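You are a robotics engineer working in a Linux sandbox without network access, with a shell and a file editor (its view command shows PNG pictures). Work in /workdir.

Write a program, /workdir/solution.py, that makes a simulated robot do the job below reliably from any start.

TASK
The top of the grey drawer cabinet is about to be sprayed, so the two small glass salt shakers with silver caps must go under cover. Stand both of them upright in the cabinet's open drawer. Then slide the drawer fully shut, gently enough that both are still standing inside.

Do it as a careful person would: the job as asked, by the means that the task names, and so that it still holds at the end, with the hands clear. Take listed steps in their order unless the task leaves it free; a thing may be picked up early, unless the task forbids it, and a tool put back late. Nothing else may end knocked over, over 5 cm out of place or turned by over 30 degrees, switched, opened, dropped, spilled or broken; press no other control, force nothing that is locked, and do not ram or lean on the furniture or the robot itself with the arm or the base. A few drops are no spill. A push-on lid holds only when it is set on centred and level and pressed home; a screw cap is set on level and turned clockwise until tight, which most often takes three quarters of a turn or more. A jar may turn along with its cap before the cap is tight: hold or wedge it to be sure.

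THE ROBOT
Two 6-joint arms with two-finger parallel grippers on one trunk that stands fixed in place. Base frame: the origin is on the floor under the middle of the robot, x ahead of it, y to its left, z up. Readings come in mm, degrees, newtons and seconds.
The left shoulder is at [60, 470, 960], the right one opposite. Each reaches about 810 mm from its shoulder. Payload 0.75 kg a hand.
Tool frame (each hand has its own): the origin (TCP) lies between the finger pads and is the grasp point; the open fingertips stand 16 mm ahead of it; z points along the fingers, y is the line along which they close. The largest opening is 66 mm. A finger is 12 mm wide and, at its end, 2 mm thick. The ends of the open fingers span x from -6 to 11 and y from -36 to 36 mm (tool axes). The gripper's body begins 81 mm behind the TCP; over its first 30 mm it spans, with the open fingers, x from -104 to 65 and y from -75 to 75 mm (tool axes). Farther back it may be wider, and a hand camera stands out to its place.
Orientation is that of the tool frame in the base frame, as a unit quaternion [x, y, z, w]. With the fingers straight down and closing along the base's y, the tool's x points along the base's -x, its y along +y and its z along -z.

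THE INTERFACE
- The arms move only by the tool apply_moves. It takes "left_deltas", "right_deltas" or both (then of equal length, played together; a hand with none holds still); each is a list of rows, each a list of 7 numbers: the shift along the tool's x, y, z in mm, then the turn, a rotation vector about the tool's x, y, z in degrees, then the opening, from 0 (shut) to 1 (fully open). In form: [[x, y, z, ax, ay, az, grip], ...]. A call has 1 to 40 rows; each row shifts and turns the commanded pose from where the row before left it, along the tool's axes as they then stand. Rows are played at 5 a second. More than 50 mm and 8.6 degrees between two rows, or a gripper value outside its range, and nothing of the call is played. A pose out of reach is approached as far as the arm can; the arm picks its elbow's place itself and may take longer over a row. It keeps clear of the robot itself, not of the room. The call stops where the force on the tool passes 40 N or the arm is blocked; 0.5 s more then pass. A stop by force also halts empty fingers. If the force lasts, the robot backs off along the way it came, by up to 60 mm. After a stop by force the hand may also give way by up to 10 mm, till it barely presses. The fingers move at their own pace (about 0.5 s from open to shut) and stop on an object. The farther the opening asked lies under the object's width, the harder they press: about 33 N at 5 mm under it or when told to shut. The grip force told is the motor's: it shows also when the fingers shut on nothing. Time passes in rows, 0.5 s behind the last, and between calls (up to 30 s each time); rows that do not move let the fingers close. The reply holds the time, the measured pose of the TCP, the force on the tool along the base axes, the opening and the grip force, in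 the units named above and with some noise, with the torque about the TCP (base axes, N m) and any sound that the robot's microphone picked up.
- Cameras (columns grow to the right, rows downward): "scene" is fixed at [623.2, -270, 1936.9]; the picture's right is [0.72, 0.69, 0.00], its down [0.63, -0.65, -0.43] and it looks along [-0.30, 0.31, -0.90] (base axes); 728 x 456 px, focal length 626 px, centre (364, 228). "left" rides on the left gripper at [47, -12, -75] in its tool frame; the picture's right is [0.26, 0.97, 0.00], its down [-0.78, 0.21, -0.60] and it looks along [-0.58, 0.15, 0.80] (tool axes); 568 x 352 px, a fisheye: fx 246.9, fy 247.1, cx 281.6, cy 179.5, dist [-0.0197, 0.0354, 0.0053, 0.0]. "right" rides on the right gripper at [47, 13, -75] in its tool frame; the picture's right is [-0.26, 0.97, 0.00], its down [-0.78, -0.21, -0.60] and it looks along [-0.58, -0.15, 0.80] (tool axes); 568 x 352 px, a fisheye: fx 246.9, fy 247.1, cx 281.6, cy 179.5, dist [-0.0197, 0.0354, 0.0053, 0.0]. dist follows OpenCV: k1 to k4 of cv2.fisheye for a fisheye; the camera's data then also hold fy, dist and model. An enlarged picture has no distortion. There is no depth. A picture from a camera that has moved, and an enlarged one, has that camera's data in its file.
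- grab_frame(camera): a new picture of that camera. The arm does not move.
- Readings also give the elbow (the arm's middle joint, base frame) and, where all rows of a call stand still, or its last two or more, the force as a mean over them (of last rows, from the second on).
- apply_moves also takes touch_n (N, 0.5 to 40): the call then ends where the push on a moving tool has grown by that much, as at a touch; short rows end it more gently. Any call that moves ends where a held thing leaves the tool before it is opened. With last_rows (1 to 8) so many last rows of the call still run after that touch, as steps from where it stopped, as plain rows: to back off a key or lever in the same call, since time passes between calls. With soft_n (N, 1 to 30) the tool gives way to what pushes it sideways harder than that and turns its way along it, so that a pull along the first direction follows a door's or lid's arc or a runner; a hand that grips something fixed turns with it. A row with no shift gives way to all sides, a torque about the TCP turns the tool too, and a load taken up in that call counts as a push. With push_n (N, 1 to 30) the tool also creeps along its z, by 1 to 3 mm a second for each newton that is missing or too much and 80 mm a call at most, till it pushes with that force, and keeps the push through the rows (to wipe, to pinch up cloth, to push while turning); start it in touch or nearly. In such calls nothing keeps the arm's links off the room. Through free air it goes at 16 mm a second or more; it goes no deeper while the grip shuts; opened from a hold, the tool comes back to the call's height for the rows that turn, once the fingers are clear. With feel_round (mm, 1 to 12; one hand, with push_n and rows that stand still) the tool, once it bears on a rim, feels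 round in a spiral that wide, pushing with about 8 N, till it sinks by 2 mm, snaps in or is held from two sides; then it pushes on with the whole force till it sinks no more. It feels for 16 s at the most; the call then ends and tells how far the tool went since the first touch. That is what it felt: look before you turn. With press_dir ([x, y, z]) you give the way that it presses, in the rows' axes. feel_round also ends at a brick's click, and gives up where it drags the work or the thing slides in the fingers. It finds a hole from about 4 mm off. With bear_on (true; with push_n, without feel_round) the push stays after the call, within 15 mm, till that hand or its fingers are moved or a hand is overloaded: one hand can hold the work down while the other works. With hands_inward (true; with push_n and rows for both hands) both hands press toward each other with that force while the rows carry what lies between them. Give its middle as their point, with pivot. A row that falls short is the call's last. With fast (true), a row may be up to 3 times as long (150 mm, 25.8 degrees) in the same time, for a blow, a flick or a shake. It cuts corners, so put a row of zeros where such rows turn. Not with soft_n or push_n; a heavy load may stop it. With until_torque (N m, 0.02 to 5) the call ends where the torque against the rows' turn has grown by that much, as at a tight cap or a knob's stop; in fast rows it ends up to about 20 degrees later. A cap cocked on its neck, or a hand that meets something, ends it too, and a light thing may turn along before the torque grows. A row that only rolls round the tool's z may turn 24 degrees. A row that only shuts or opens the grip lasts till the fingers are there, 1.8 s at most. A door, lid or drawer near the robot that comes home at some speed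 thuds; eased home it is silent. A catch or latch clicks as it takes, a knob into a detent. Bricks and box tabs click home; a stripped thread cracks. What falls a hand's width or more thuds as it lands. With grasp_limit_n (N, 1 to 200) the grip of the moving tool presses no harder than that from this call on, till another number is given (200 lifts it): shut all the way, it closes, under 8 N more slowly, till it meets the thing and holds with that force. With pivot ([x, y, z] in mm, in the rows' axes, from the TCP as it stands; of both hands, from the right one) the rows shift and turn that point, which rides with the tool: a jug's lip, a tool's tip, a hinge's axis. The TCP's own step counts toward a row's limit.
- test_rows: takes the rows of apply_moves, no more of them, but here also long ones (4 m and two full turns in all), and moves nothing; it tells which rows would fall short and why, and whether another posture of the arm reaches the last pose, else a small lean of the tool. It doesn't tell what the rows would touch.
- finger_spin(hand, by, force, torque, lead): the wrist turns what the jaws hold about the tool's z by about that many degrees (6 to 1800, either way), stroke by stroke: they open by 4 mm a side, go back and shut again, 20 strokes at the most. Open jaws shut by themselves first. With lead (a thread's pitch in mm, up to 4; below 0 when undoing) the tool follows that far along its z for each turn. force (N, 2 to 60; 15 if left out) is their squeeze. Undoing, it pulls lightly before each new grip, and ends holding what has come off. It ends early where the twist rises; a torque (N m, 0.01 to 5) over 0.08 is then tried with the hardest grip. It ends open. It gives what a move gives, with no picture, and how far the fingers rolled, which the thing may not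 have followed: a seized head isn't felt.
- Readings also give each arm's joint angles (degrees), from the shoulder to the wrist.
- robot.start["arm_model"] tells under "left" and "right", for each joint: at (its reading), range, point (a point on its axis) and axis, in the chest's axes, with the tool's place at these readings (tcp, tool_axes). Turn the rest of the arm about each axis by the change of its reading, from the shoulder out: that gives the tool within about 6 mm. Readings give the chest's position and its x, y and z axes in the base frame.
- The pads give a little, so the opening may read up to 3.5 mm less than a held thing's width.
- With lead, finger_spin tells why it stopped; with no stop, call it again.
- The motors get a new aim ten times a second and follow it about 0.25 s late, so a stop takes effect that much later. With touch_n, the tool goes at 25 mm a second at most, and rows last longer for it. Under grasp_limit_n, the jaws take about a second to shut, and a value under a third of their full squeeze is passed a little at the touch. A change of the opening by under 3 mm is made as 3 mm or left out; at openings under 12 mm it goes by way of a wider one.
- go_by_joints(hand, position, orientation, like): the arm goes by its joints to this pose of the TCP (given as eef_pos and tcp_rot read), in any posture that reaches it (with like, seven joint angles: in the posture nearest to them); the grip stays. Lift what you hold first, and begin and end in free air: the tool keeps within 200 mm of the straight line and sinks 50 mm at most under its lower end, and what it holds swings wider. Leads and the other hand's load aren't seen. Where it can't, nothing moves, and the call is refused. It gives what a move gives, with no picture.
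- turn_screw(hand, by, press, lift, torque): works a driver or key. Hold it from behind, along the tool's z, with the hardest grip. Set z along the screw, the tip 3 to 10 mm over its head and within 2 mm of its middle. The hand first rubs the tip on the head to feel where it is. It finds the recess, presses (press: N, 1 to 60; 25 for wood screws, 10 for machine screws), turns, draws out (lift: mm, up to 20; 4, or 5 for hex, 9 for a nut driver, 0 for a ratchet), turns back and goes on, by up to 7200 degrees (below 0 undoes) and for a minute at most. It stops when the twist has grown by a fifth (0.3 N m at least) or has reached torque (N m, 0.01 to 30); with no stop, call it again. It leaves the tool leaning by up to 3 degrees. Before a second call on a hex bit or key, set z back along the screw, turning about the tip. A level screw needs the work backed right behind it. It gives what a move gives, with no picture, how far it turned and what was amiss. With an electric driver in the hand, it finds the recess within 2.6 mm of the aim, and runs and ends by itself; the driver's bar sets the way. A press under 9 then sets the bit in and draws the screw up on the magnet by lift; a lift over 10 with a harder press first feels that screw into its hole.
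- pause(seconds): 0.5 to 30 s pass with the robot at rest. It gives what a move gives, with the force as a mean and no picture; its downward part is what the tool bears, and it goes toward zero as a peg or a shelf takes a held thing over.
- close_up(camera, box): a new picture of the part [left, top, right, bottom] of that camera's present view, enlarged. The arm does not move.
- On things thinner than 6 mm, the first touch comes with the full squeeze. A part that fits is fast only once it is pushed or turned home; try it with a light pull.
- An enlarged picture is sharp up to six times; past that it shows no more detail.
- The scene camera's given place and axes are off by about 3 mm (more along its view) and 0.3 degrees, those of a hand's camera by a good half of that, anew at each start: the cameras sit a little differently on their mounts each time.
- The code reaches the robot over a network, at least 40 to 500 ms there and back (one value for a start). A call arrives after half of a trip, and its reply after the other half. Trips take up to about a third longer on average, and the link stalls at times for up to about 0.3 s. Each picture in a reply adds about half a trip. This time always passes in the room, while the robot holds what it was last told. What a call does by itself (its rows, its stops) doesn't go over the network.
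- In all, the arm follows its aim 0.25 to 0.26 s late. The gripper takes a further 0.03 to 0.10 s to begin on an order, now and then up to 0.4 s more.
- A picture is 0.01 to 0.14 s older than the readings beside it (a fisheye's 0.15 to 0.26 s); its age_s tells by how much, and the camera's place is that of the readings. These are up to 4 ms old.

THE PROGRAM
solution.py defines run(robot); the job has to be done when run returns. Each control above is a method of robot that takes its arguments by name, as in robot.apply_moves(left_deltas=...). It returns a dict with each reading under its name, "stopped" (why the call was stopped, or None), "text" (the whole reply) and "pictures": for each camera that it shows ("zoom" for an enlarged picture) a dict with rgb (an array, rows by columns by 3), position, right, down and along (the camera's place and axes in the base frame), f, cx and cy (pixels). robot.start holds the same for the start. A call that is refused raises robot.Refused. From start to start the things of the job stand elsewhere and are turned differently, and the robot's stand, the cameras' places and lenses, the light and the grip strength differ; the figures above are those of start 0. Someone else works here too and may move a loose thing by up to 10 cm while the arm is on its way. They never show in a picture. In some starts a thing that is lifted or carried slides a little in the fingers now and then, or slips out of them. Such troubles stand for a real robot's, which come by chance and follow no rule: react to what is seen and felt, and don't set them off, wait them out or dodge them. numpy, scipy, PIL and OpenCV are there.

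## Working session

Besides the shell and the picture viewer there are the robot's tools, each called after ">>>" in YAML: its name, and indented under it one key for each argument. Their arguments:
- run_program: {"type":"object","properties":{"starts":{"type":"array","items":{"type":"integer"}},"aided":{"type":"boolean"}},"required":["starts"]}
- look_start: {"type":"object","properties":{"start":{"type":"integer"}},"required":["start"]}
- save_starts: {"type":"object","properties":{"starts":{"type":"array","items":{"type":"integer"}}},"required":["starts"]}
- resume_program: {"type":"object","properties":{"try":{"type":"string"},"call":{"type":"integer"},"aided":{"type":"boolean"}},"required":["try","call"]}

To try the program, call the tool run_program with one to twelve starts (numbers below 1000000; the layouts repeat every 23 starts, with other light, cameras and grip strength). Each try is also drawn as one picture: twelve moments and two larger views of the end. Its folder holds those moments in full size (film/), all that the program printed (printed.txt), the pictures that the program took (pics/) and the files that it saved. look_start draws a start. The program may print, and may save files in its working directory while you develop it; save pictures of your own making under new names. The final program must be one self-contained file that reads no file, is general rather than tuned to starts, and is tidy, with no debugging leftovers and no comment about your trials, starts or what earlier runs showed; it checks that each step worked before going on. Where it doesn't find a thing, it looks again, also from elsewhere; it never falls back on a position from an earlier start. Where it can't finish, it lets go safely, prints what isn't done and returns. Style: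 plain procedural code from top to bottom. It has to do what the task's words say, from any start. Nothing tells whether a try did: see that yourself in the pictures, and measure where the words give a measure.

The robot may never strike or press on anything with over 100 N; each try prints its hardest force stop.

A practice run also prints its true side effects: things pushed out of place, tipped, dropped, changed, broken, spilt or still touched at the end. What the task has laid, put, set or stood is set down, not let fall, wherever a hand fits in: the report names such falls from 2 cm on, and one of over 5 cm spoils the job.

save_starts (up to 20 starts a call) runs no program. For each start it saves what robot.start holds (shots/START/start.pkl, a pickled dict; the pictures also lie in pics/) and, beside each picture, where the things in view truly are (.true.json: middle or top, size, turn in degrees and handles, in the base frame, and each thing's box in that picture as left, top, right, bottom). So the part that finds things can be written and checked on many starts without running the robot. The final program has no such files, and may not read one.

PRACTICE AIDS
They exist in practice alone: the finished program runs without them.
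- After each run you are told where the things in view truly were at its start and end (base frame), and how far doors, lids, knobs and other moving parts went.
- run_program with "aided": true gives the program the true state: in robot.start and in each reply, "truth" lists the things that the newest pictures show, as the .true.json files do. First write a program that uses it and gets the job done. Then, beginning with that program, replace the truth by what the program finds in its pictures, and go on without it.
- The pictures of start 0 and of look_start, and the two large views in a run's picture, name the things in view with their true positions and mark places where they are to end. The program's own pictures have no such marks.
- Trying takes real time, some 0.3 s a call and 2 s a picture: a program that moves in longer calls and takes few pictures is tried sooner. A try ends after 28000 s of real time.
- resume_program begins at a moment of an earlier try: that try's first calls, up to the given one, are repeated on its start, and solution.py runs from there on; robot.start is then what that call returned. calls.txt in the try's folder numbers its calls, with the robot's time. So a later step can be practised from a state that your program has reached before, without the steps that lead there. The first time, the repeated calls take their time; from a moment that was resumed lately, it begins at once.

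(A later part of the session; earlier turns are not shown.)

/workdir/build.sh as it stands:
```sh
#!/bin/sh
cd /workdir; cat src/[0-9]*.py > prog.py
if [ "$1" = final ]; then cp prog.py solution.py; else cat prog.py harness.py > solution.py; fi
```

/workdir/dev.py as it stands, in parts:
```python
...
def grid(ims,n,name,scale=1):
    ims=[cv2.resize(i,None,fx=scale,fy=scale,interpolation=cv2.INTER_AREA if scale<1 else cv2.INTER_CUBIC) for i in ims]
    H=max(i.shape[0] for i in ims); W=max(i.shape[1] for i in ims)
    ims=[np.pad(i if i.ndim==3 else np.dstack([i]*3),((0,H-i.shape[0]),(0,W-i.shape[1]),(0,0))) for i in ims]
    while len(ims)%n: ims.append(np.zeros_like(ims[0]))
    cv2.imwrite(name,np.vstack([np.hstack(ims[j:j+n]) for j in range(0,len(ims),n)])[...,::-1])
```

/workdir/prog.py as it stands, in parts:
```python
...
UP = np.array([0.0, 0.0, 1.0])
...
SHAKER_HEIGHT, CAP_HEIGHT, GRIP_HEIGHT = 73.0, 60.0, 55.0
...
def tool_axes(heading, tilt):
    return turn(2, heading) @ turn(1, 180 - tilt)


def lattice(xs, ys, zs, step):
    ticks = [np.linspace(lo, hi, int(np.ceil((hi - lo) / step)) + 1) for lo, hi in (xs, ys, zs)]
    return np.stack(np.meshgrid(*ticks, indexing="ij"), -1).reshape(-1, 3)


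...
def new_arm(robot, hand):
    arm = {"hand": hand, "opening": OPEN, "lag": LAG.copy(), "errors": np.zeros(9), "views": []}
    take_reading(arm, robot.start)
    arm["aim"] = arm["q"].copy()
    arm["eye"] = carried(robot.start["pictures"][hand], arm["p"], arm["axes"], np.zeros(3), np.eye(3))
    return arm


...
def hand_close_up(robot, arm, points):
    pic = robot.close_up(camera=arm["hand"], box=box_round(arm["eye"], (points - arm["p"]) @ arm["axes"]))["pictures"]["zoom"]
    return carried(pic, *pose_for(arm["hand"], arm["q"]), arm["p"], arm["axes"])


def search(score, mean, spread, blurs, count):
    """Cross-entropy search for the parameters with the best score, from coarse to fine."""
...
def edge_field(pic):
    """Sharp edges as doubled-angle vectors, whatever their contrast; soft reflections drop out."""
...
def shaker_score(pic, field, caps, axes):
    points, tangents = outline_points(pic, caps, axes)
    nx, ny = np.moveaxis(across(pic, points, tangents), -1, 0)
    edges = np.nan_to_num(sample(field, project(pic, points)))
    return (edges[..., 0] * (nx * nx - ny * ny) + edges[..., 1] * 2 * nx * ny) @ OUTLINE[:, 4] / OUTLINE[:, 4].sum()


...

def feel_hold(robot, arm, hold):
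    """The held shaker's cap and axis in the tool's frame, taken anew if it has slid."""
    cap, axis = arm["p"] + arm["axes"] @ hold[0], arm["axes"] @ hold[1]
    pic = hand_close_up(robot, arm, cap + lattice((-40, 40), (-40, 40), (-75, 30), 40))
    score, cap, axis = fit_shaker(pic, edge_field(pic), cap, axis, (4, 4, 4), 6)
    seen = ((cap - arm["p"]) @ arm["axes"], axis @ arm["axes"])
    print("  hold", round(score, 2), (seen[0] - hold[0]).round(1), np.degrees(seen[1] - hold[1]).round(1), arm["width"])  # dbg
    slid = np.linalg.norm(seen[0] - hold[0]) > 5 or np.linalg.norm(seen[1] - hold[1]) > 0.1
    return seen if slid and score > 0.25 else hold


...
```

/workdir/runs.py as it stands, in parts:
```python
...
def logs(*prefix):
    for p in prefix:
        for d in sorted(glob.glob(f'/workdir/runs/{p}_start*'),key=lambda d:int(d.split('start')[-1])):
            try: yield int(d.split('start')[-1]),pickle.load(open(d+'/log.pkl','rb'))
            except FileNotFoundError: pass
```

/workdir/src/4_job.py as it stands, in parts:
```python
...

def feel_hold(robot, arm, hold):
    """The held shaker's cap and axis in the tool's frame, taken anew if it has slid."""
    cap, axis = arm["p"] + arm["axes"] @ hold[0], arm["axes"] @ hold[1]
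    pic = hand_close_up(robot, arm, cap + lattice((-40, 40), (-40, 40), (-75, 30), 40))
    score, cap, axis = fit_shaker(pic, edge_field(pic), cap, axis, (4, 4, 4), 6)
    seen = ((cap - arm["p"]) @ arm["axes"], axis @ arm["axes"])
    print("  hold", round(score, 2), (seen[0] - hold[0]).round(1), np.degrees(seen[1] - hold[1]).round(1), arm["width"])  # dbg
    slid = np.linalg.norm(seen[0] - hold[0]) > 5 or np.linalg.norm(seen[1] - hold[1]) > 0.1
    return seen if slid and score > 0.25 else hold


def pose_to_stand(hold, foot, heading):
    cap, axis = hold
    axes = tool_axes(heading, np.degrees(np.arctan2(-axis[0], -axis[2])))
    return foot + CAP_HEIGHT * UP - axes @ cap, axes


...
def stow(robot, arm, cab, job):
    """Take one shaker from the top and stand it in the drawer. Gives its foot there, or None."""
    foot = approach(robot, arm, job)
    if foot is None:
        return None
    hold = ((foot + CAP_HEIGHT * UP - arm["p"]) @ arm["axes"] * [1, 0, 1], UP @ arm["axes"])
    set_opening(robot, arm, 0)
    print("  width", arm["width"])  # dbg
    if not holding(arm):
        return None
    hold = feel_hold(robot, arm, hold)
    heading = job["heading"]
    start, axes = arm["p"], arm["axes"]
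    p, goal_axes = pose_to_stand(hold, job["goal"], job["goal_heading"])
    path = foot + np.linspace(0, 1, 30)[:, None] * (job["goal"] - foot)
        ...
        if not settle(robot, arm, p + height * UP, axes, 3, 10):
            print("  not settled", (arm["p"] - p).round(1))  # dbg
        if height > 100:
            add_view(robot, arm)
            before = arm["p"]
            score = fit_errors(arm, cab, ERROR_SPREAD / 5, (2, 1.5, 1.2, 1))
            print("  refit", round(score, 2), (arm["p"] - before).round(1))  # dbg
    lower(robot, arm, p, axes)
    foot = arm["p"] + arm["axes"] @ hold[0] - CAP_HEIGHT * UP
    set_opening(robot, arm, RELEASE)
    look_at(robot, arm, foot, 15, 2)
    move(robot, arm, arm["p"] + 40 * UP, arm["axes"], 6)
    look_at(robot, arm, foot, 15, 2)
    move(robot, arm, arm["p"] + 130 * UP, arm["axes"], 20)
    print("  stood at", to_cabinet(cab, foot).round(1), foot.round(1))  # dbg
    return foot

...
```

>>> run_program:
  starts: [2,5]
  aided: true

```text
start 2: the program ran to its end; ended at 227 s after 131 calls; force stops 0; side effects: none; picture: runs/010_start2/film.png
truly, at the start (base frame, mm): salt shaker middle [558.0, 180.0, 936.0], turned -103.0 degrees; tart tins drawer inside top [432.0, 200.0, 764.0], turned -90.0 degrees; salt shaker middle [640.0, 158.0, 936.0], turned 139.0 degrees; tart tins drawer middle [378.0, 200.0, 796.0], slid to 200.0 (shut 0.0, open 228.0); dariole mold middle [554.0, 24.0, 791.0], turned 26.0 degrees; dariole mold middle [551.0, -63.0, 791.0], turned -75.0 degrees; sponge middle [640.0, 20.0, 916.0]; dariole molds drawer middle [578.0, -19.0, 796.0], slid to 0.0 (shut 0.0, open 228.0); tart tin middle [619.0, 397.0, 910.0], turned -91.0 degrees
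truly, at the end (base frame, mm): tart tins drawer middle [578.0, 200.0, 796.0], slid to -0.0 (shut 0.0, open 228.0); tart tin middle [619.0, 397.0, 910.0], turned -91.0 degrees
truly, parts that move: tart tins drawer slides from 0 (shut) to 228 (open) mm: 200 at the start, -0 to 226.1 on the way, -0 at the end; dariole molds drawer slides from 0 (shut) to 228 (open) mm: 0 at the start, 0 to 0 on the way, 0 at the end; nozzles drawer slides from 0 (shut) to 228 (open) mm: 0 at the start, 0 to 0 on the way, 0 at the end; pourers drawer slides from 0 (shut) to 228 (open) mm: 0 at the start, 0 to 0 on the way, 0 at the end; napkin rings drawer slides from 0 (shut) to 228 (open) mm: 0 at the start, 0 to 0 on the way, 0 at the end; descaler spray trigger turns from 0 (shut) to 24 (open) degrees: -0 at the start, -0 to -0 on the way, -0 at the end; egg cups drawer slides from 0 (shut) to 228 (open) mm: 0 at the start, 0 to 0 on the way, 0 at the end; measuring cups drawer slides from 0 (shut) to 228 (open) mm: 0 at the start, 0 to 0 on the way, 0 at the end
 (np.float64(0.16), [132.0, -151.0]), (np.float64(0.15), [166.0, -209.0])]
  scene [(np.float64(0.39), [166.0, -43.0]), (np.float64(0.23), [132.0, -52.0]), (np.float64(0.1), [163.0, -117.0])]
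  scene [(np.float64(0.21), [108.0, 179.0]), (np.float64(0.12), [110.0, 318.0])]
  scene [(np.float64(0.65), [-57.0, 29.0]), (np.float64(0.18), [-161.0, -77.0]), (np.float64(0.12), [-161.0, 57.0])]
job left 35 (21, 9) [166. -43.] [-52. -35.] -10
  hand 90 [(np.float64(0.29), [8.5, 3.1, -6.8]), (np.float64(0.22), [80.0, 21.5, -2.2]), (np.float64(0.19), [34.1, 30.7, 1.1])]
  hand 20 [(np.float64(0.46), [7.4, 3.5, -5.2])]
  hand 90 [(np.float64(0.37), [-2.2, 1.8, 3.1]), (np.float64(0.24), [66.0, 20.8, -2.9]), (np.float64(0.24), [65.5, -32.7, -1.0])]
  hand 20 [(np.float64(0.43), [-2.7, 2.0, 3.3])]
  hand 20 [(np.float64(0.45), [3.5, -1.2, -2.7])]
  hand 20 [(np.float64(0.44), [-0.8, 0.6, 1.3])]
  at grasp [-0.4  0.2 -2.6]
  width 31.6
  hold 0.33 [-10.9   0.7  -6.3] [-2.3  3.4  1.8] 31.6
  hold 0.31 [ 5.4 -2.3 -1.5] [-3.2 -2.   2.5] 31.6
  hold 0.34 [-4.8 -1.2  8.6] [-0.2 -3.1  0.2] 31.5
  refit 0.2 [-1.2  0.2  1.1]
  hold 0.3 [ 1.9  1.4 -1.4] [-1.2  1.1  1.1] 31.5
  refit 0.17 [-1.2 -0.6  0.8]
  hold 0.35 [ 2.9  0.9 -4. ] [-1.6  2.3  1.5] 31.5
  hold 0.41 [-30.7   3.6   6.6] [ 1.3 -0.1 -1.2] 31.6
  not settled [ 3.5 -2.3 24.1]
  down 9 [ 2.9 -3.1 24. ] [ 5.  5. 32.]
  hand 15 [(np.float64(0.36), [-28.2, 0.7, -0.6]), (np.float64(0.22), [24.0, 4.7, 2.9])]
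  hand 15 [(np.float64(0.22), [2.1, 6.7, 1.3])]
  stood at [-49.6 -38.  788.6] [415.  162.1 788.6]
  scene [(np.float64(0.21), [161.0, -149.0]), (np.float64(0.17), [165.0, -210.0]), (np.float64(0.16), [131.0, -151.0])]
  scene [(np.float64(0.11), [161.0, -117.0]), (np.float64(0.07), [262.0, -49.0]), (np.float64(0.07), [261.0, -89.0])]
  scene [(np.float64(0.21), [108.0, 179.0]), (np.float64(0.12), [126.0, 323.0])]
  scene [(np.float64(0.69), [-98.0, -39.0]), (np.float64(0.65), [-83.0, 29.0]), (np.float64(0.15), [-94.0, -76.0])]
push (np.float64(19.40441530209241), 'left', 20, 40)
  push -11.0 [-11.8  -0.  841.8] 0.2 18
  push -8.5 [ -8.9  -0.  841.7] 0.2 18
  push -6.0 [-6.800e+00 -4.000e-01  8.424e+02] 0.4 18
  push -3.5 [-3.700e+00 -3.000e-01  8.425e+02] 0.6 18
  push -1.0 [-1.300e+00 -1.000e-01  8.424e+02] 0.7 17
  push 1.5 [ 1.300e+00 -4.000e-01  8.421e+02] -0.1 17
  push 4.0 [ 3.700e+00 -5.000e-01  8.421e+02] 0.3 17
  push 6.5 [ 3.900e+00 -7.000e-01  8.421e+02] 5.6 23
  push 9.0 [  4.1  -1.3 841.7] 11.0 29
cpu 35.9

start 5: the program ran to its end; ended at 266 s after 137 calls; force stops 0; side effects: none; picture: runs/010_start5/film.png
truly, at the start (base frame, mm): salt shaker middle [536.0, -385.0, 936.0], turned 176.0 degrees; tart tins drawer inside top [412.0, -200.0, 764.0], turned -135.0 degrees; salt shaker middle [457.0, -296.0, 936.0], turned 125.0 degrees; tart tins drawer middle [374.0, -161.0, 796.0], slid to 200.0 (shut 0.0, open 228.0); descaler spray trigger middle [404.0, -643.0, 1102.0], turned to -0.0 degrees (shut 0.0, open 24.0); sponge middle [431.0, -474.0, 916.0]; descaler spray bottle middle [432.0, -615.0, 1028.0], turned 45.0 degrees; dariole molds drawer middle [360.0, -458.0, 796.0], slid to 0.0 (shut 0.0, open 228.0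)
truly, at the end (base frame, mm): tart tins drawer middle [515.0, -303.0, 796.0], slid to -0.0 (shut 0.0, open 228.0); descaler spray bottle middle [432.0, -615.0, 1028.0], turned 45.0 degrees; sponge middle [431.0, -474.0, 916.0]; dariole molds drawer middle [360.0, -458.0, 796.0], slid to 0.0 (shut 0.0, open 228.0)
truly, parts that move: tart tins drawer slides from 0 (shut) to 228 (open) mm: 200 at the start, -0 to 200 on the way, -0 at the end; descaler spray trigger turns from 0 (shut) to 24 (open) degrees: -0 at the start, -0 to -0 on the way, -0 at the end; dariole molds drawer slides from 0 (shut) to 228 (open) mm: 0 at the start, 0 to 0 on the way, 0 at the end; napkin rings drawer slides from 0 (shut) to 228 (open) mm: 0 at the start, 0 to 0 on the way, 0 at the end; egg cups drawer slides from 0 (shut) to 228 (open) mm: 0 at the start, 0 to 0 on the way, 0 at the end; nozzles drawer slides from 0 (shut) to 228 (open) mm: 0 at the start, 0 to 0 on the way, 0 at the end; pourers drawer slides from 0 (shut) to 228 (open) mm: 0 at the start, 0 to 0 on the way, 0 at the end; measuring cups drawer slides from 0 (shut) to 228 (open) mm: 0 at the start, 0 to 0 on the way, 0 at the end
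17), [179.0, -132.0]), (np.float64(0.17), [298.0, -180.0])]
  scene [(np.float64(0.52), [60.0, -35.0]), (np.float64(0.13), [4.0, -103.0]), (np.float64(0.13), [179.0, -103.0])]
  scene [(np.float64(0.23), [135.0, 218.0]), (np.float64(0.13), [24.0, 326.0])]
  scene [(np.float64(0.58), [-70.0, 40.0]), (np.float64(0.16), [-29.0, 75.0]), (np.float64(0.13), [-84.0, 75.0])]
job right 15 (22, 18) [ 60. -35.] [-92. -25.] -20
  hand 90 [(np.float64(0.59), [1.4, -2.2, 0.2]), (np.float64(0.24), [-46.5, 7.9, -0.4]), (np.float64(0.23), [-85.8, 12.1, 7.3])]
  hand 20 [(np.float64(0.56), [1.0, -2.1, 1.3])]
  hand 90 [(np.float64(0.49), [1.3, -0.4, -1.3]), (np.float64(0.24), [-52.7, 2.4, -6.8]), (np.float64(0.19), [-42.0, 56.7, 0.8])]
  hand 20 [(np.float64(0.56), [0.3, -0.3, -0.1])]
  hand 20 [(np.float64(0.43), [0.8, -0.4, 0.2])]
  hand 20 [(np.float64(0.39), [1.1, 0.5, -1.3])]
  at grasp [-1.2 -1.4  1.2]
  width 31.3
  hold 0.34 [ 0.6  0.3 -2.7] [ 5.5  2.6 -1.1] 31.3
  hold 0.35 [-0.  -0.4  2. ] [-4.7 -0.8  0.9] 31.3
  hold 0.32 [ 1.2 -0.3  1.7] [-6.  -2.2  1.3] 31.3
  refit 0.18 [-0.  -0.2  0.1]
  hold 0.29 [ 0.2  0.1 -0. ] [ 0.9  0.6 -0.2] 31.3
  refit 0.16 [-0.1 -0.3  0.1]
  hold 0.36 [-0.  -0.2  1.1] [ 0.8  0.3 -0.2] 31.3
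  hold 0.44 [ 0.3 -0.1  1. ] [ 0.  -0.2 -0. ] 31.3
  down 9 [ 0.5 -2.2  7.7] [-3. -4.  3.]
  down 6 [ 0.2 -1.5  4.2] [-2. -3.  4.]
  down 3 [ 0.7 -0.6  2.6] [ 8. 10. -4.]
  down 0 [ 1.5 -1.2 -1.8] [-3. -6.  6.]
  down -3 [ 1.9 -0.3 -2. ] [ -8. -10.   6.]
  down -6 [ 3.1  0.6 -2.3] [-5. -6. 10.]
  hand 15 [(np.float64(0.45), [-0.6, -0.7, -0.5])]
  hand 15 [(np.float64(0.59), [-0.9, 0.8, 1.4])]
  stood at [-90.  -22.3 761.7] [ 361.4 -178.9  761.7]
  scene [(np.float64(0.2), [152.0, -196.0]), (np.float64(0.2), [179.0, -131.0]), (np.float64(0.19), [184.0, -194.0])]
  scene [(np.float64(0.14), [4.0, -103.0]), (np.float64(0.13), [178.0, -118.0]), (np.float64(0.1), [22.0, -61.0])]
  scene [(np.float64(0.21), [135.0, 218.0]), (np.float64(0.12), [24.0, 325.0])]
  scene [(np.float64(0.58), [-70.0, 41.0]), (np.float64(0.58), [-94.0, -21.0]), (np.float64(0.16), [-29.0, 75.0])]
push (24.0, 'right', 20, 40)
  push -11.0 [-15.5  -4.7 828.5] -2.8 10
  push -8.5 [-14.2  -3.4 828.7] -0.3 11
  push -6.0 [-11.2  -3.7 828.8] -0.1 15
  push -3.5 [ -7.5  -5.  829.2] 0.4 15
  push -1.0 [ -5.9  -4.4 828.7] -0.4 10
  push 1.5 [ -4.7  -3.5 829.3] -2.8 9
  push 4.0 [ -1.2  -4.  829.9] 1.6 13
  push 6.5 [ -1.1  -3.  829.8] 2.3 11
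  push 9.0 [ -1.   -2.9 829.6] 5.5 17
cpu 35.5
```

```bash
cd /workdir; cat > harness.py <<'E'


# ---- development harness (not part of the final program) ----
import pickle as _pk, time as _tm, builtins as _bi, re as _re, sys as _sys
_run = run
_dbg = open('dbg.txt', 'w'); _log = []
np.set_printoptions(suppress=True, linewidth=200)
def print(*a):
    s = _re.sub(r'np\.(?:float64|int64)\(([^)]*)\)', r'\1', ' '.join(str(x) for x in a))
    _dbg.write('%3d %s\n' % (len(_log) - 1, s)); _dbg.flush()
    if s[:1].isupper(): _bi.print(s)
class _Rec:
    def __init__(s, robot):
        s._r = robot; s.start = robot.start; s.Refused = robot.Refused; _log.append(('start', {}, robot.start, '', None))
    def __getattr__(s, name):
        f = getattr(s._r, name)
        def g(**kw):
            r = f(**kw)
            fr = _sys._getframe(1); names = []; st = {}
            while fr and fr.f_code.co_name != 'run':
                names.append(fr.f_code.co_name)
                for k in ('hold', 'cab'):
                    if k in fr.f_locals: st.setdefault(k, fr.f_locals[k])
                if isinstance(fr.f_locals.get('arm'), dict): st.setdefault('arm', {k: v for k, v in fr.f_locals['arm'].items() if k not in ('views', 'eye')})
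                fr = fr.f_back
            _log.append((name, kw, r, '/'.join(names[::-1]), st))
            if r.get('stopped'): print('STOP', len(_log) - 1, '/'.join(names[::-1]), r['stopped'])
            for w in _re.findall(r'[^.\n]*(?:leant|thud|fell short|falls short|click)[^.\n]*', r.get('text', '')): print('NOTE', len(_log) - 1, w[:150])
            return r
        return g
def run(robot):
    try:
        _run(_Rec(robot))
    finally:
        _pk.dump(_log, open('log.pkl', 'wb'))
E
cat > t5.py <<'E'
from dev import *; from runs import *
ims=[]
for i,L in logs('010'):
    for k,l in enumerate(L):
        if 'feel_hold' in l[3]:
            im=l[2]['pictures']['zoom']['rgb'].copy(); cv2.putText(im,f'{i}/{k}',(5,45),0,1.5,(255,255,0),3); ims.append(im)
grid(ims,6,'v/a.png',.55)
E
python3 t5.py; df -h /workdir | tail -1; du -sh runs/010_start2
```

```text
/dev/vda        252G  2.3G   79G   3% /
75M	runs/010_start2
```

View /workdir/v/a.png

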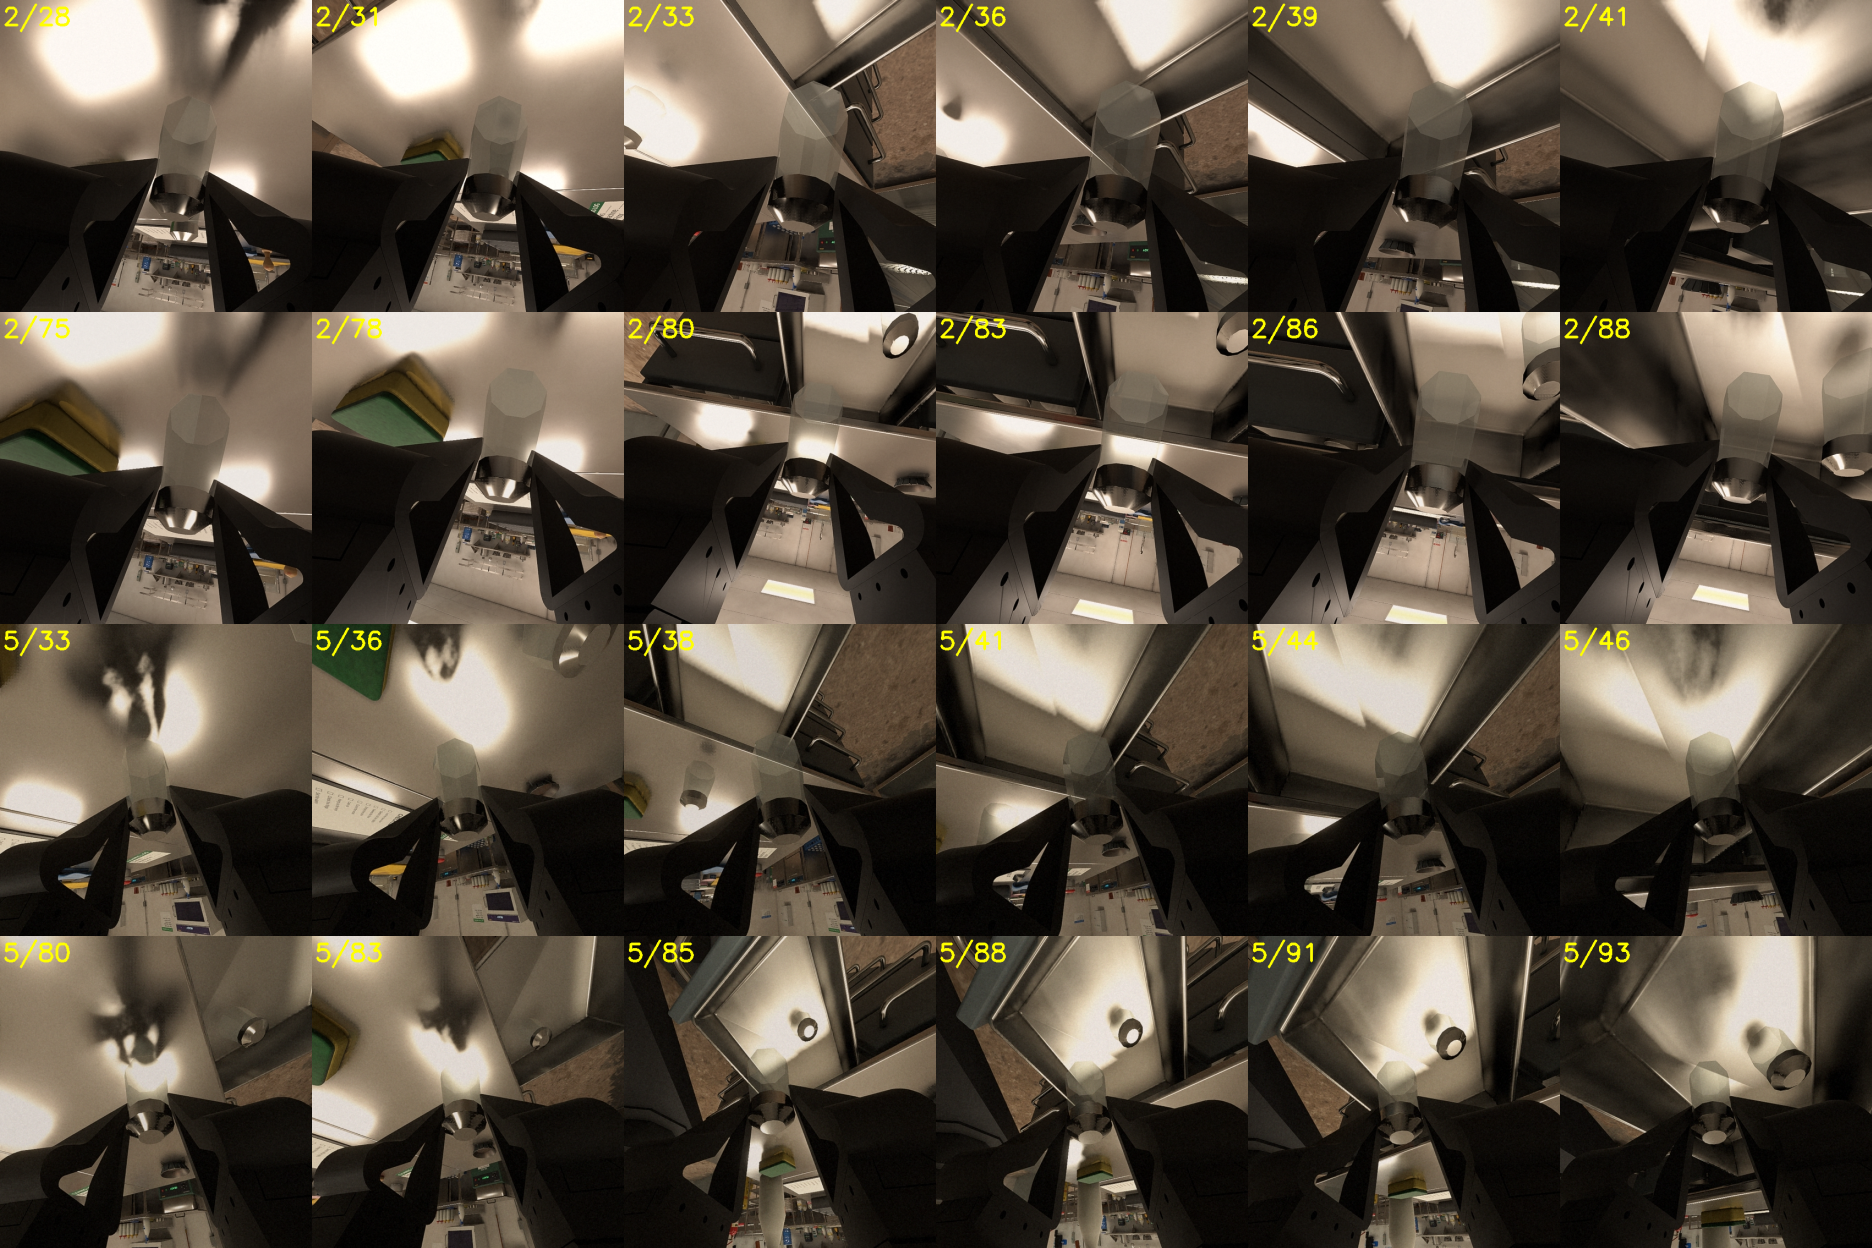

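```bash
cd /workdir; python3 - <<'E'
s=open('src/4_job.py').read()
i=s.index('def feel_hold'); j=s.index('def pose_to_stand')
s=s[:i]+'''def held_poses(arm, holds):
    """Caps and axes in the base frame for holds: rows of the cap's x and z in the tool's frame and the hand's tilt."""
    x, z, tilt = holds.T
    axes = -np.column_stack([np.sin(np.radians(tilt)), 0 * x, np.cos(np.radians(tilt))])
    return arm["p"] + np.column_stack([x, 0 * x, z]) @ arm["axes"].T, axes @ arm["axes"].T


def fit_hold(pic, arm, hold):
    field = edge_field(pic)

    def score(trials, blur):
        caps, axes = held_poses(arm, trials[:, :3])
        return shaker_score(pic, cv2.GaussianBlur(field, (0, 0), blur), caps + trials[:, 3:] * arm["axes"][:, 1], axes)

    trials = np.pad(hold + lattice((-16, 16), (-16, 16), (-16, 16), 2) * [1, 1, 2], ((0, 0), (0, 1)))
    guess = trials[np.argmax(score(trials, 6))]
    return [search(score, start, [1, 1, 1.5, 1], np.geomspace(6, 2, 7), 600) for start in (np.append(hold, 0), guess)]


def check_hold(robot, arm, hold):
    """The hold as it was, or as it is now if the picture shows that the shaker has slid."""
    cap, axis = held_poses(arm, hold[None])
    pic = hand_close_up(robot, arm, np.vstack([cap - d * axis + lattice(*[(-24, 24)] * 2, (0, 0), 48) for d in (-8, 72)]))
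    (same, near), (other, seen) = fit_hold(pic, arm, hold)
    print("  hold", round(same, 2), (near - [*hold, 0]).round(1), round(other, 2), (seen - [*hold, 0]).round(1), arm["width"])  # dbg
    return hold


'''+s[j:]
s=s.replace('feel_hold','check_hold')
s=s.replace('''    cap, axis = hold
    axes = tool_axes(heading, np.degrees(np.arctan2(-axis[0], -axis[2])))
    return foot + CAP_HEIGHT * UP - axes @ cap, axes''','''    axes = tool_axes(heading, hold[2])
    return foot + CAP_HEIGHT * UP - axes @ [hold[0], 0, hold[1]], axes''')
s=s.replace('''    hold = ((foot + CAP_HEIGHT * UP - arm["p"]) @ arm["axes"] * [1, 0, 1], UP @ arm["axes"])
''','''    x, _, z = (foot + CAP_HEIGHT * UP - arm["p"]) @ arm["axes"]
    hold = np.array([x, z, np.degrees(np.arctan2(-arm["axes"][2, 0], -arm["axes"][2, 2]))])
''')
s=s.replace('''arm["p"] + arm["axes"] @ hold[0] - CAP_HEIGHT * UP''','''held_poses(arm, hold[None])[0][0] - CAP_HEIGHT * UP''')
open('src/4_job.py','w').write(s)
E
./build.sh; python3 -c "import prog"
```

```text
(no output)
```

>>> run_program:
  starts: [1,2,3,4,6,7,8,9]
  aided: true

```text
start 1: the program ran to its end; ended at 265 s after 150 calls; force stops 0; side effects: none; picture: runs/011_start1/film.png
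truly, at the start (base frame, mm): salt shaker middle [494.0, -7.0, 936.0], turned -38.0 degrees; tart tins drawer inside top [433.0, 150.0, 764.0], turned -90.0 degrees; salt shaker middle [691.0, 223.0, 936.0], turned 151.0 degrees; tart tins drawer middle [378.0, 150.0, 796.0], slid to 200.0 (shut 0.0, open 228.0); tart tin middle [620.0, 347.0, 910.0], turned -91.0 degrees; nozzles drawer middle [578.0, 369.0, 796.0], slid to 0.0 (shut 0.0, open 228.0)
truly, at the end (base frame, mm): salt shaker middle [570.0, 111.0, 800.0], turned 90.0 degrees; tart tins drawer middle [578.0, 150.0, 796.0], slid to -0.0 (shut 0.0, open 228.0)
truly, parts that move: tart tins drawer slides from 0 (shut) to 228 (open) mm: 200 at the start, -0 to 200 on the way, -0 at the end; nozzles drawer slides from 0 (shut) to 228 (open) mm: 0 at the start, 0 to 0 on the way, 0 at the end; pourers drawer slides from 0 (shut) to 228 (open) mm: 0 at the start, 0 to 0 on the way, 0 at the end; napkin rings drawer slides from 0 (shut) to 228 (open) mm: 0 at the start, 0 to 0 on the way, 0 at the end; dariole molds drawer slides from 0 (shut) to 228 (open) mm: 0 at the start, 0 to 0 on the way, 0 at the end; descaler spray trigger turns from 0 (shut) to 24 (open) degrees: -0 at the start, -0 to -0 on the way, -0 at the end; egg cups drawer slides from 0 (shut) to 228 (open) mm: 0 at the start, 0 to 0 on the way, 0 at the end; card stands drawer slides from 0 (shut) to 228 (open) mm: 0 at the start, 0 to 0 on the way, 0 at the end

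start 2: the program ran to its end; ended at 243 s after 138 calls; force stops 0; side effects: none; picture: runs/011_start2/film.png
truly, at the start (base frame, mm): salt shaker middle [558.0, 180.0, 936.0], turned -103.0 degrees; tart tins drawer inside top [432.0, 200.0, 764.0], turned -90.0 degrees; salt shaker middle [640.0, 158.0, 936.0], turned 139.0 degrees; tart tins drawer middle [378.0, 200.0, 796.0], slid to 200.0 (shut 0.0, open 228.0); dariole mold middle [554.0, 24.0, 791.0], turned 26.0 degrees; dariole mold middle [551.0, -63.0, 791.0], turned -75.0 degrees; sponge middle [640.0, 20.0, 916.0]; dariole molds drawer middle [578.0, -19.0, 796.0], slid to 0.0 (shut 0.0, open 228.0); tart tin middle [619.0, 397.0, 910.0], turned -91.0 degrees
truly, at the end (base frame, mm): tart tins drawer middle [578.0, 200.0, 796.0], slid to -0.0 (shut 0.0, open 228.0); tart tin middle [619.0, 397.0, 910.0], turned -91.0 degrees
truly, parts that move: tart tins drawer slides from 0 (shut) to 228 (open) mm: 200 at the start, -0 to 200 on the way, -0 at the end; dariole molds drawer slides from 0 (shut) to 228 (open) mm: 0 at the start, 0 to 0 on the way, 0 at the end; nozzles drawer slides from 0 (shut) to 228 (open) mm: 0 at the start, 0 to 0 on the way, 0 at the end; pourers drawer slides from 0 (shut) to 228 (open) mm: 0 at the start, 0 to 0 on the way, 0 at the end; napkin rings drawer slides from 0 (shut) to 228 (open) mm: 0 at the start, 0 to 0 on the way, 0 at the end; descaler spray trigger turns from 0 (shut) to 24 (open) degrees: -0 at the start, -0 to -0 on the way, -0 at the end; egg cups drawer slides from 0 (shut) to 228 (open) mm: 0 at the start, 0 to 0 on the way, 0 at the end; measuring cups drawer slides from 0 (shut) to 228 (open) mm: 0 at the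 start, 0 to 0 on the way, 0 at the end

start 3: the program ran to its end; ended at 293 s after 130 calls; force stops 0; side effects: none; picture: runs/011_start3/film.png
truly, at the start (base frame, mm): salt shaker middle [528.0, 195.0, 936.0], turned -93.0 degrees; tart tins drawer inside top [433.0, 150.0, 764.0], turned -90.0 degrees; salt shaker middle [647.0, 153.0, 936.0], turned -1.0 degrees; tart tins drawer middle [378.0, 150.0, 796.0], slid to 200.0 (shut 0.0, open 228.0); tart tin middle [620.0, 347.0, 910.0], turned -91.0 degrees; nozzles drawer middle [578.0, 369.0, 796.0], slid to 0.0 (shut 0.0, open 228.0); sponge middle [640.0, -30.0, 916.0]; dariole molds drawer middle [578.0, -69.0, 796.0], slid to 0.0 (shut 0.0, open 228.0)
truly, at the end (base frame, mm): tart tins drawer middle [578.0, 150.0, 796.0], slid to -0.0 (shut 0.0, open 228.0)
truly, parts that move: tart tins drawer slides from 0 (shut) to 228 (open) mm: 200 at the start, -0 to 200 on the way, -0 at the end; nozzles drawer slides from 0 (shut) to 228 (open) mm: 0 at the start, 0 to 0 on the way, 0 at the end; dariole molds drawer slides from 0 (shut) to 228 (open) mm: 0 at the start, 0 to 0 on the way, 0 at the end; pourers drawer slides from 0 (shut) to 228 (open) mm: 0 at the start, 0 to 0 on the way, 0 at the end; napkin rings drawer slides from 0 (shut) to 228 (open) mm: 0 at the start, 0 to 0 on the way, 0 at the end; descaler spray trigger turns from 0 (shut) to 24 (open) degrees: -0 at the start, -0 to -0 on the way, -0 at the end; egg cups drawer slides from 0 (shut) to 228 (open) mm: 0 at the start, 0 to 0 on the way, 0 at the end; measuring cups drawer slides from 0 (shut) to 228 (open) mm: 0 at the start, 0 to 0 on the way, 0 at the end

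start 4: the program ran to its end; ended at 280 s after 138 calls; force stops 0; side effects: none; picture: runs/011_start4/film.png
truly, at the start (base frame, mm): salt shaker middle [533.0, -189.0, 936.0], turned 95.0 degrees; tart tins drawer inside top [432.0, -100.0, 764.0], turned -90.0 degrees; salt shaker middle [674.0, -184.0, 936.0], turned -37.0 degrees; tart tins drawer middle [378.0, -100.0, 796.0], slid to 200.0 (shut 0.0, open 228.0); tart tin middle [619.0, 97.0, 910.0], turned -91.0 degrees; nozzles drawer middle [578.0, 119.0, 796.0], slid to 0.0 (shut 0.0, open 228.0); sponge middle [640.0, -280.0, 916.0]; dariole molds drawer middle [578.0, -319.0, 796.0], slid to 0.0 (shut 0.0, open 228.0)
truly, at the end (base frame, mm): salt shaker middle [572.0, -57.0, 800.0], turned 153.0 degrees; tart tins drawer middle [578.0, -100.0, 796.0], slid to -0.0 (shut 0.0, open 228.0)
truly, parts that move: tart tins drawer slides from 0 (shut) to 228 (open) mm: 200 at the start, -0 to 200 on the way, -0 at the end; nozzles drawer slides from 0 (shut) to 228 (open) mm: 0 at the start, 0 to 0 on the way, 0 at the end; dariole molds drawer slides from 0 (shut) to 228 (open) mm: 0 at the start, 0 to 0 on the way, 0 at the end; egg cups drawer slides from 0 (shut) to 228 (open) mm: 0 at the start, 0 to 0 on the way, 0 at the end; napkin rings drawer slides from 0 (shut) to 228 (open) mm: 0 at the start, 0 to 0 on the way, 0 at the end; descaler spray trigger turns from 0 (shut) to 24 (open) degrees: -0 at the start, -0 to -0 on the way, -0 at the end; pourers drawer slides from 0 (shut) to 228 (open) mm: 0 at the start, 0 to 0 on the way, 0 at the end; measuring cups drawer slides from 0 (shut) to 228 (open) mm: 0 at the start, 0 to 0 on the way, 0 at the end
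NOTE 129 heard: thud

start 6: the program ran to its end; ended at 268 s after 134 calls; force stops 0; side effects: none; picture: runs/011_start6/film.png
truly, at the start (base frame, mm): salt shaker middle [533.0, 36.0, 936.0], turned -102.0 degrees; tart tins drawer inside top [433.0, 200.0, 764.0], turned -90.0 degrees; salt shaker middle [560.0, 100.0, 936.0], turned 34.0 degrees; tart tins drawer middle [378.0, 200.0, 796.0], slid to 200.0 (shut 0.0, open 228.0); tart tin middle [620.0, 397.0, 910.0], turned -91.0 degrees; nozzles drawer middle [578.0, 419.0, 796.0], slid to 0.0 (shut 0.0, open 228.0); sponge middle [640.0, 20.0, 916.0]; napkin rings drawer middle [578.0, 200.0, 675.0], slid to 0.0 (shut 0.0, open 228.0)
truly, at the end (base frame, mm): tart tins drawer middle [578.0, 200.0, 796.0], slid to -0.0 (shut 0.0, open 228.0); tart tin middle [620.0, 397.0, 910.0], turned -91.0 degrees
truly, parts that move: tart tins drawer slides from 0 (shut) to 228 (open) mm: 200 at the start, -0 to 200.1 on the way, -0 at the end; nozzles drawer slides from 0 (shut) to 228 (open) mm: 0 at the start, 0 to 0 on the way, 0 at the end; napkin rings drawer slides from 0 (shut) to 228 (open) mm: 0 at the start, 0 to 0 on the way, 0 at the end; pourers drawer slides from 0 (shut) to 228 (open) mm: 0 at the start, 0 to 0 on the way, 0 at the end; dariole molds drawer slides from 0 (shut) to 228 (open) mm: 0 at the start, 0 to 0 on the way, 0 at the end; descaler spray trigger turns from 0 (shut) to 24 (open) degrees: -0 at the start, -0 to -0 on the way, -0 at the end; egg cups drawer slides from 0 (shut) to 228 (open) mm: 0 at the start, 0 to 0 on the way, 0 at the end; measuring cups drawer slides from 0 (shut) to 228 (open) mm: 0 at the start, 0 to 0 on the way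, 0 at the end
NOTE 125 heard: thud

start 7: the program ran to its end; ended at 275 s after 135 calls; force stops 0; side effects: none; picture: runs/011_start7/film.png
truly, at the start (base frame, mm): salt shaker middle [436.0, -366.0, 936.0], turned 130.0 degrees; tart tins drawer inside top [412.0, -200.0, 764.0], turned -135.0 degrees; salt shaker middle [573.0, -266.0, 936.0], turned 158.0 degrees; tart tins drawer middle [374.0, -161.0, 796.0], slid to 200.0 (shut 0.0, open 228.0); sponge middle [431.0, -474.0, 916.0]; descaler spray trigger middle [404.0, -643.0, 1102.0], turned to -0.0 degrees (shut 0.0, open 24.0); descaler spray bottle middle [432.0, -615.0, 1028.0], turned 45.0 degrees; dariole molds drawer middle [360.0, -458.0, 796.0], slid to 0.0 (shut 0.0, open 228.0)
truly, at the end (base frame, mm): tart tins drawer middle [515.0, -303.0, 796.0], slid to -0.0 (shut 0.0, open 228.0); descaler spray trigger middle [404.0, -643.0, 1102.0], turned to -0.0 degrees (shut 0.0, open 24.0); descaler spray bottle middle [432.0, -615.0, 1028.0], turned 45.0 degrees; sponge middle [431.0, -474.0, 916.0]; dariole molds drawer middle [360.0, -458.0, 796.0], slid to 0.0 (shut 0.0, open 228.0)
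truly, parts that move: tart tins drawer slides from 0 (shut) to 228 (open) mm: 200 at the start, -0 to 200 on the way, -0 at the end; descaler spray trigger turns from 0 (shut) to 24 (open) degrees: -0 at the start, -0 to -0 on the way, -0 at the end; dariole molds drawer slides from 0 (shut) to 228 (open) mm: 0 at the start, 0 to 0 on the way, 0 at the end; egg cups drawer slides from 0 (shut) to 228 (open) mm: 0 at the start, 0 to 0 on the way, 0 at the end; napkin rings drawer slides from 0 (shut) to 228 (open) mm: 0 at the start, 0 to 0 on the way, 0 at the end; nozzles drawer slides from 0 (shut) to 228 (open) mm: 0 at the start, 0 to 0 on the way, 0 at the end; pourers drawer slides from 0 (shut) to 228 (open) mm: 0 at the start, 0 to 0 on the way, 0 at the end; measuring cups drawer slides from 0 (shut) to 228 (open) mm: 0 at the start, 0 to 0 on the way, 0 at the end

start 8: the program ran to its end; ended at 290 s after 150 calls; force stops 0; side effects: none; picture: runs/011_start8/film.png
truly, at the start (base frame, mm): salt shaker middle [541.0, 180.0, 936.0], turned 23.0 degrees; tart tins drawer inside top [432.0, 200.0, 764.0], turned -90.0 degrees; salt shaker middle [585.0, 254.0, 936.0], turned 24.0 degrees; tart tins drawer middle [378.0, 200.0, 796.0], slid to 200.0 (shut 0.0, open 228.0); tart tin middle [619.0, 397.0, 910.0], turned -91.0 degrees; nozzles drawer middle [578.0, 419.0, 796.0], slid to 0.0 (shut 0.0, open 228.0)
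truly, at the end (base frame, mm): tart tins drawer middle [578.0, 200.0, 796.0], slid to -0.0 (shut 0.0, open 228.0); tart tin middle [619.0, 397.0, 910.0], turned -91.0 degrees
truly, parts that move: tart tins drawer slides from 0 (shut) to 228 (open) mm: 200 at the start, -0 to 200 on the way, -0 at the end; nozzles drawer slides from 0 (shut) to 228 (open) mm: 0 at the start, 0 to 0 on the way, 0 at the end; pourers drawer slides from 0 (shut) to 228 (open) mm: 0 at the start, 0 to 0 on the way, 0 at the end; napkin rings drawer slides from 0 (shut) to 228 (open) mm: 0 at the start, 0 to 0 on the way, 0 at the end; dariole molds drawer slides from 0 (shut) to 228 (open) mm: 0 at the start, 0 to 0 on the way, 0 at the end; descaler spray trigger turns from 0 (shut) to 24 (open) degrees: -0 at the start, -0 to -0 on the way, -0 at the end; egg cups drawer slides from 0 (shut) to 228 (open) mm: 0 at the start, 0 to 0 on the way, 0 at the end; measuring cups drawer slides from 0 (shut) to 228 (open) mm: 0 at the start, 0 to 0 on the way, 0 at the end

start 9: the program ran to its end; ended at 248 s after 136 calls; force stops 0; side effects: none; picture: runs/011_start9/film.png
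truly, at the start (base frame, mm): salt shaker middle [641.0, 158.0, 936.0], turned 12.0 degrees; tart tins drawer inside top [433.0, 200.0, 764.0], turned -90.0 degrees; salt shaker middle [501.0, 191.0, 936.0], turned 168.0 degrees; tart tins drawer middle [378.0, 200.0, 796.0], slid to 200.0 (shut 0.0, open 228.0); tart tin middle [620.0, 397.0, 910.0], turned -91.0 degrees; nozzles drawer middle [578.0, 419.0, 796.0], slid to 0.0 (shut 0.0, open 228.0); dariole mold middle [554.0, 23.0, 791.0], turned 26.0 degrees; dariole mold middle [551.0, -63.0, 791.0], turned -75.0 degrees; sponge middle [640.0, 20.0, 916.0]; dariole molds drawer middle [578.0, -19.0, 796.0], slid to 0.0 (shut 0.0, open 228.0)
truly, at the end (base frame, mm): tart tins drawer middle [578.0, 200.0, 796.0], slid to -0.0 (shut 0.0, open 228.0); tart tin middle [620.0, 397.0, 910.0], turned -91.0 degrees
truly, parts that move: tart tins drawer slides from 0 (shut) to 228 (open) mm: 200 at the start, -0 to 200 on the way, -0 at the end; nozzles drawer slides from 0 (shut) to 228 (open) mm: 0 at the start, 0 to 0 on the way, 0 at the end; dariole molds drawer slides from 0 (shut) to 228 (open) mm: 0 at the start, 0 to 0 on the way, 0 at the end; pourers drawer slides from 0 (shut) to 228 (open) mm: 0 at the start, 0 to 0 on the way, 0 at the end; napkin rings drawer slides from 0 (shut) to 228 (open) mm: 0 at the start, 0 to 0 on the way, 0 at the end; descaler spray trigger turns from 0 (shut) to 24 (open) degrees: -0 at the start, -0 to -0 on the way, -0 at the end; egg cups drawer slides from 0 (shut) to 228 (open) mm: 0 at the start, 0 to 0 on the way, 0 at the end; measuring cups drawer slides from 0 (shut) to 228 (open) mm: 0 at the start, 0 to 0 on the way, 0 at the end
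```

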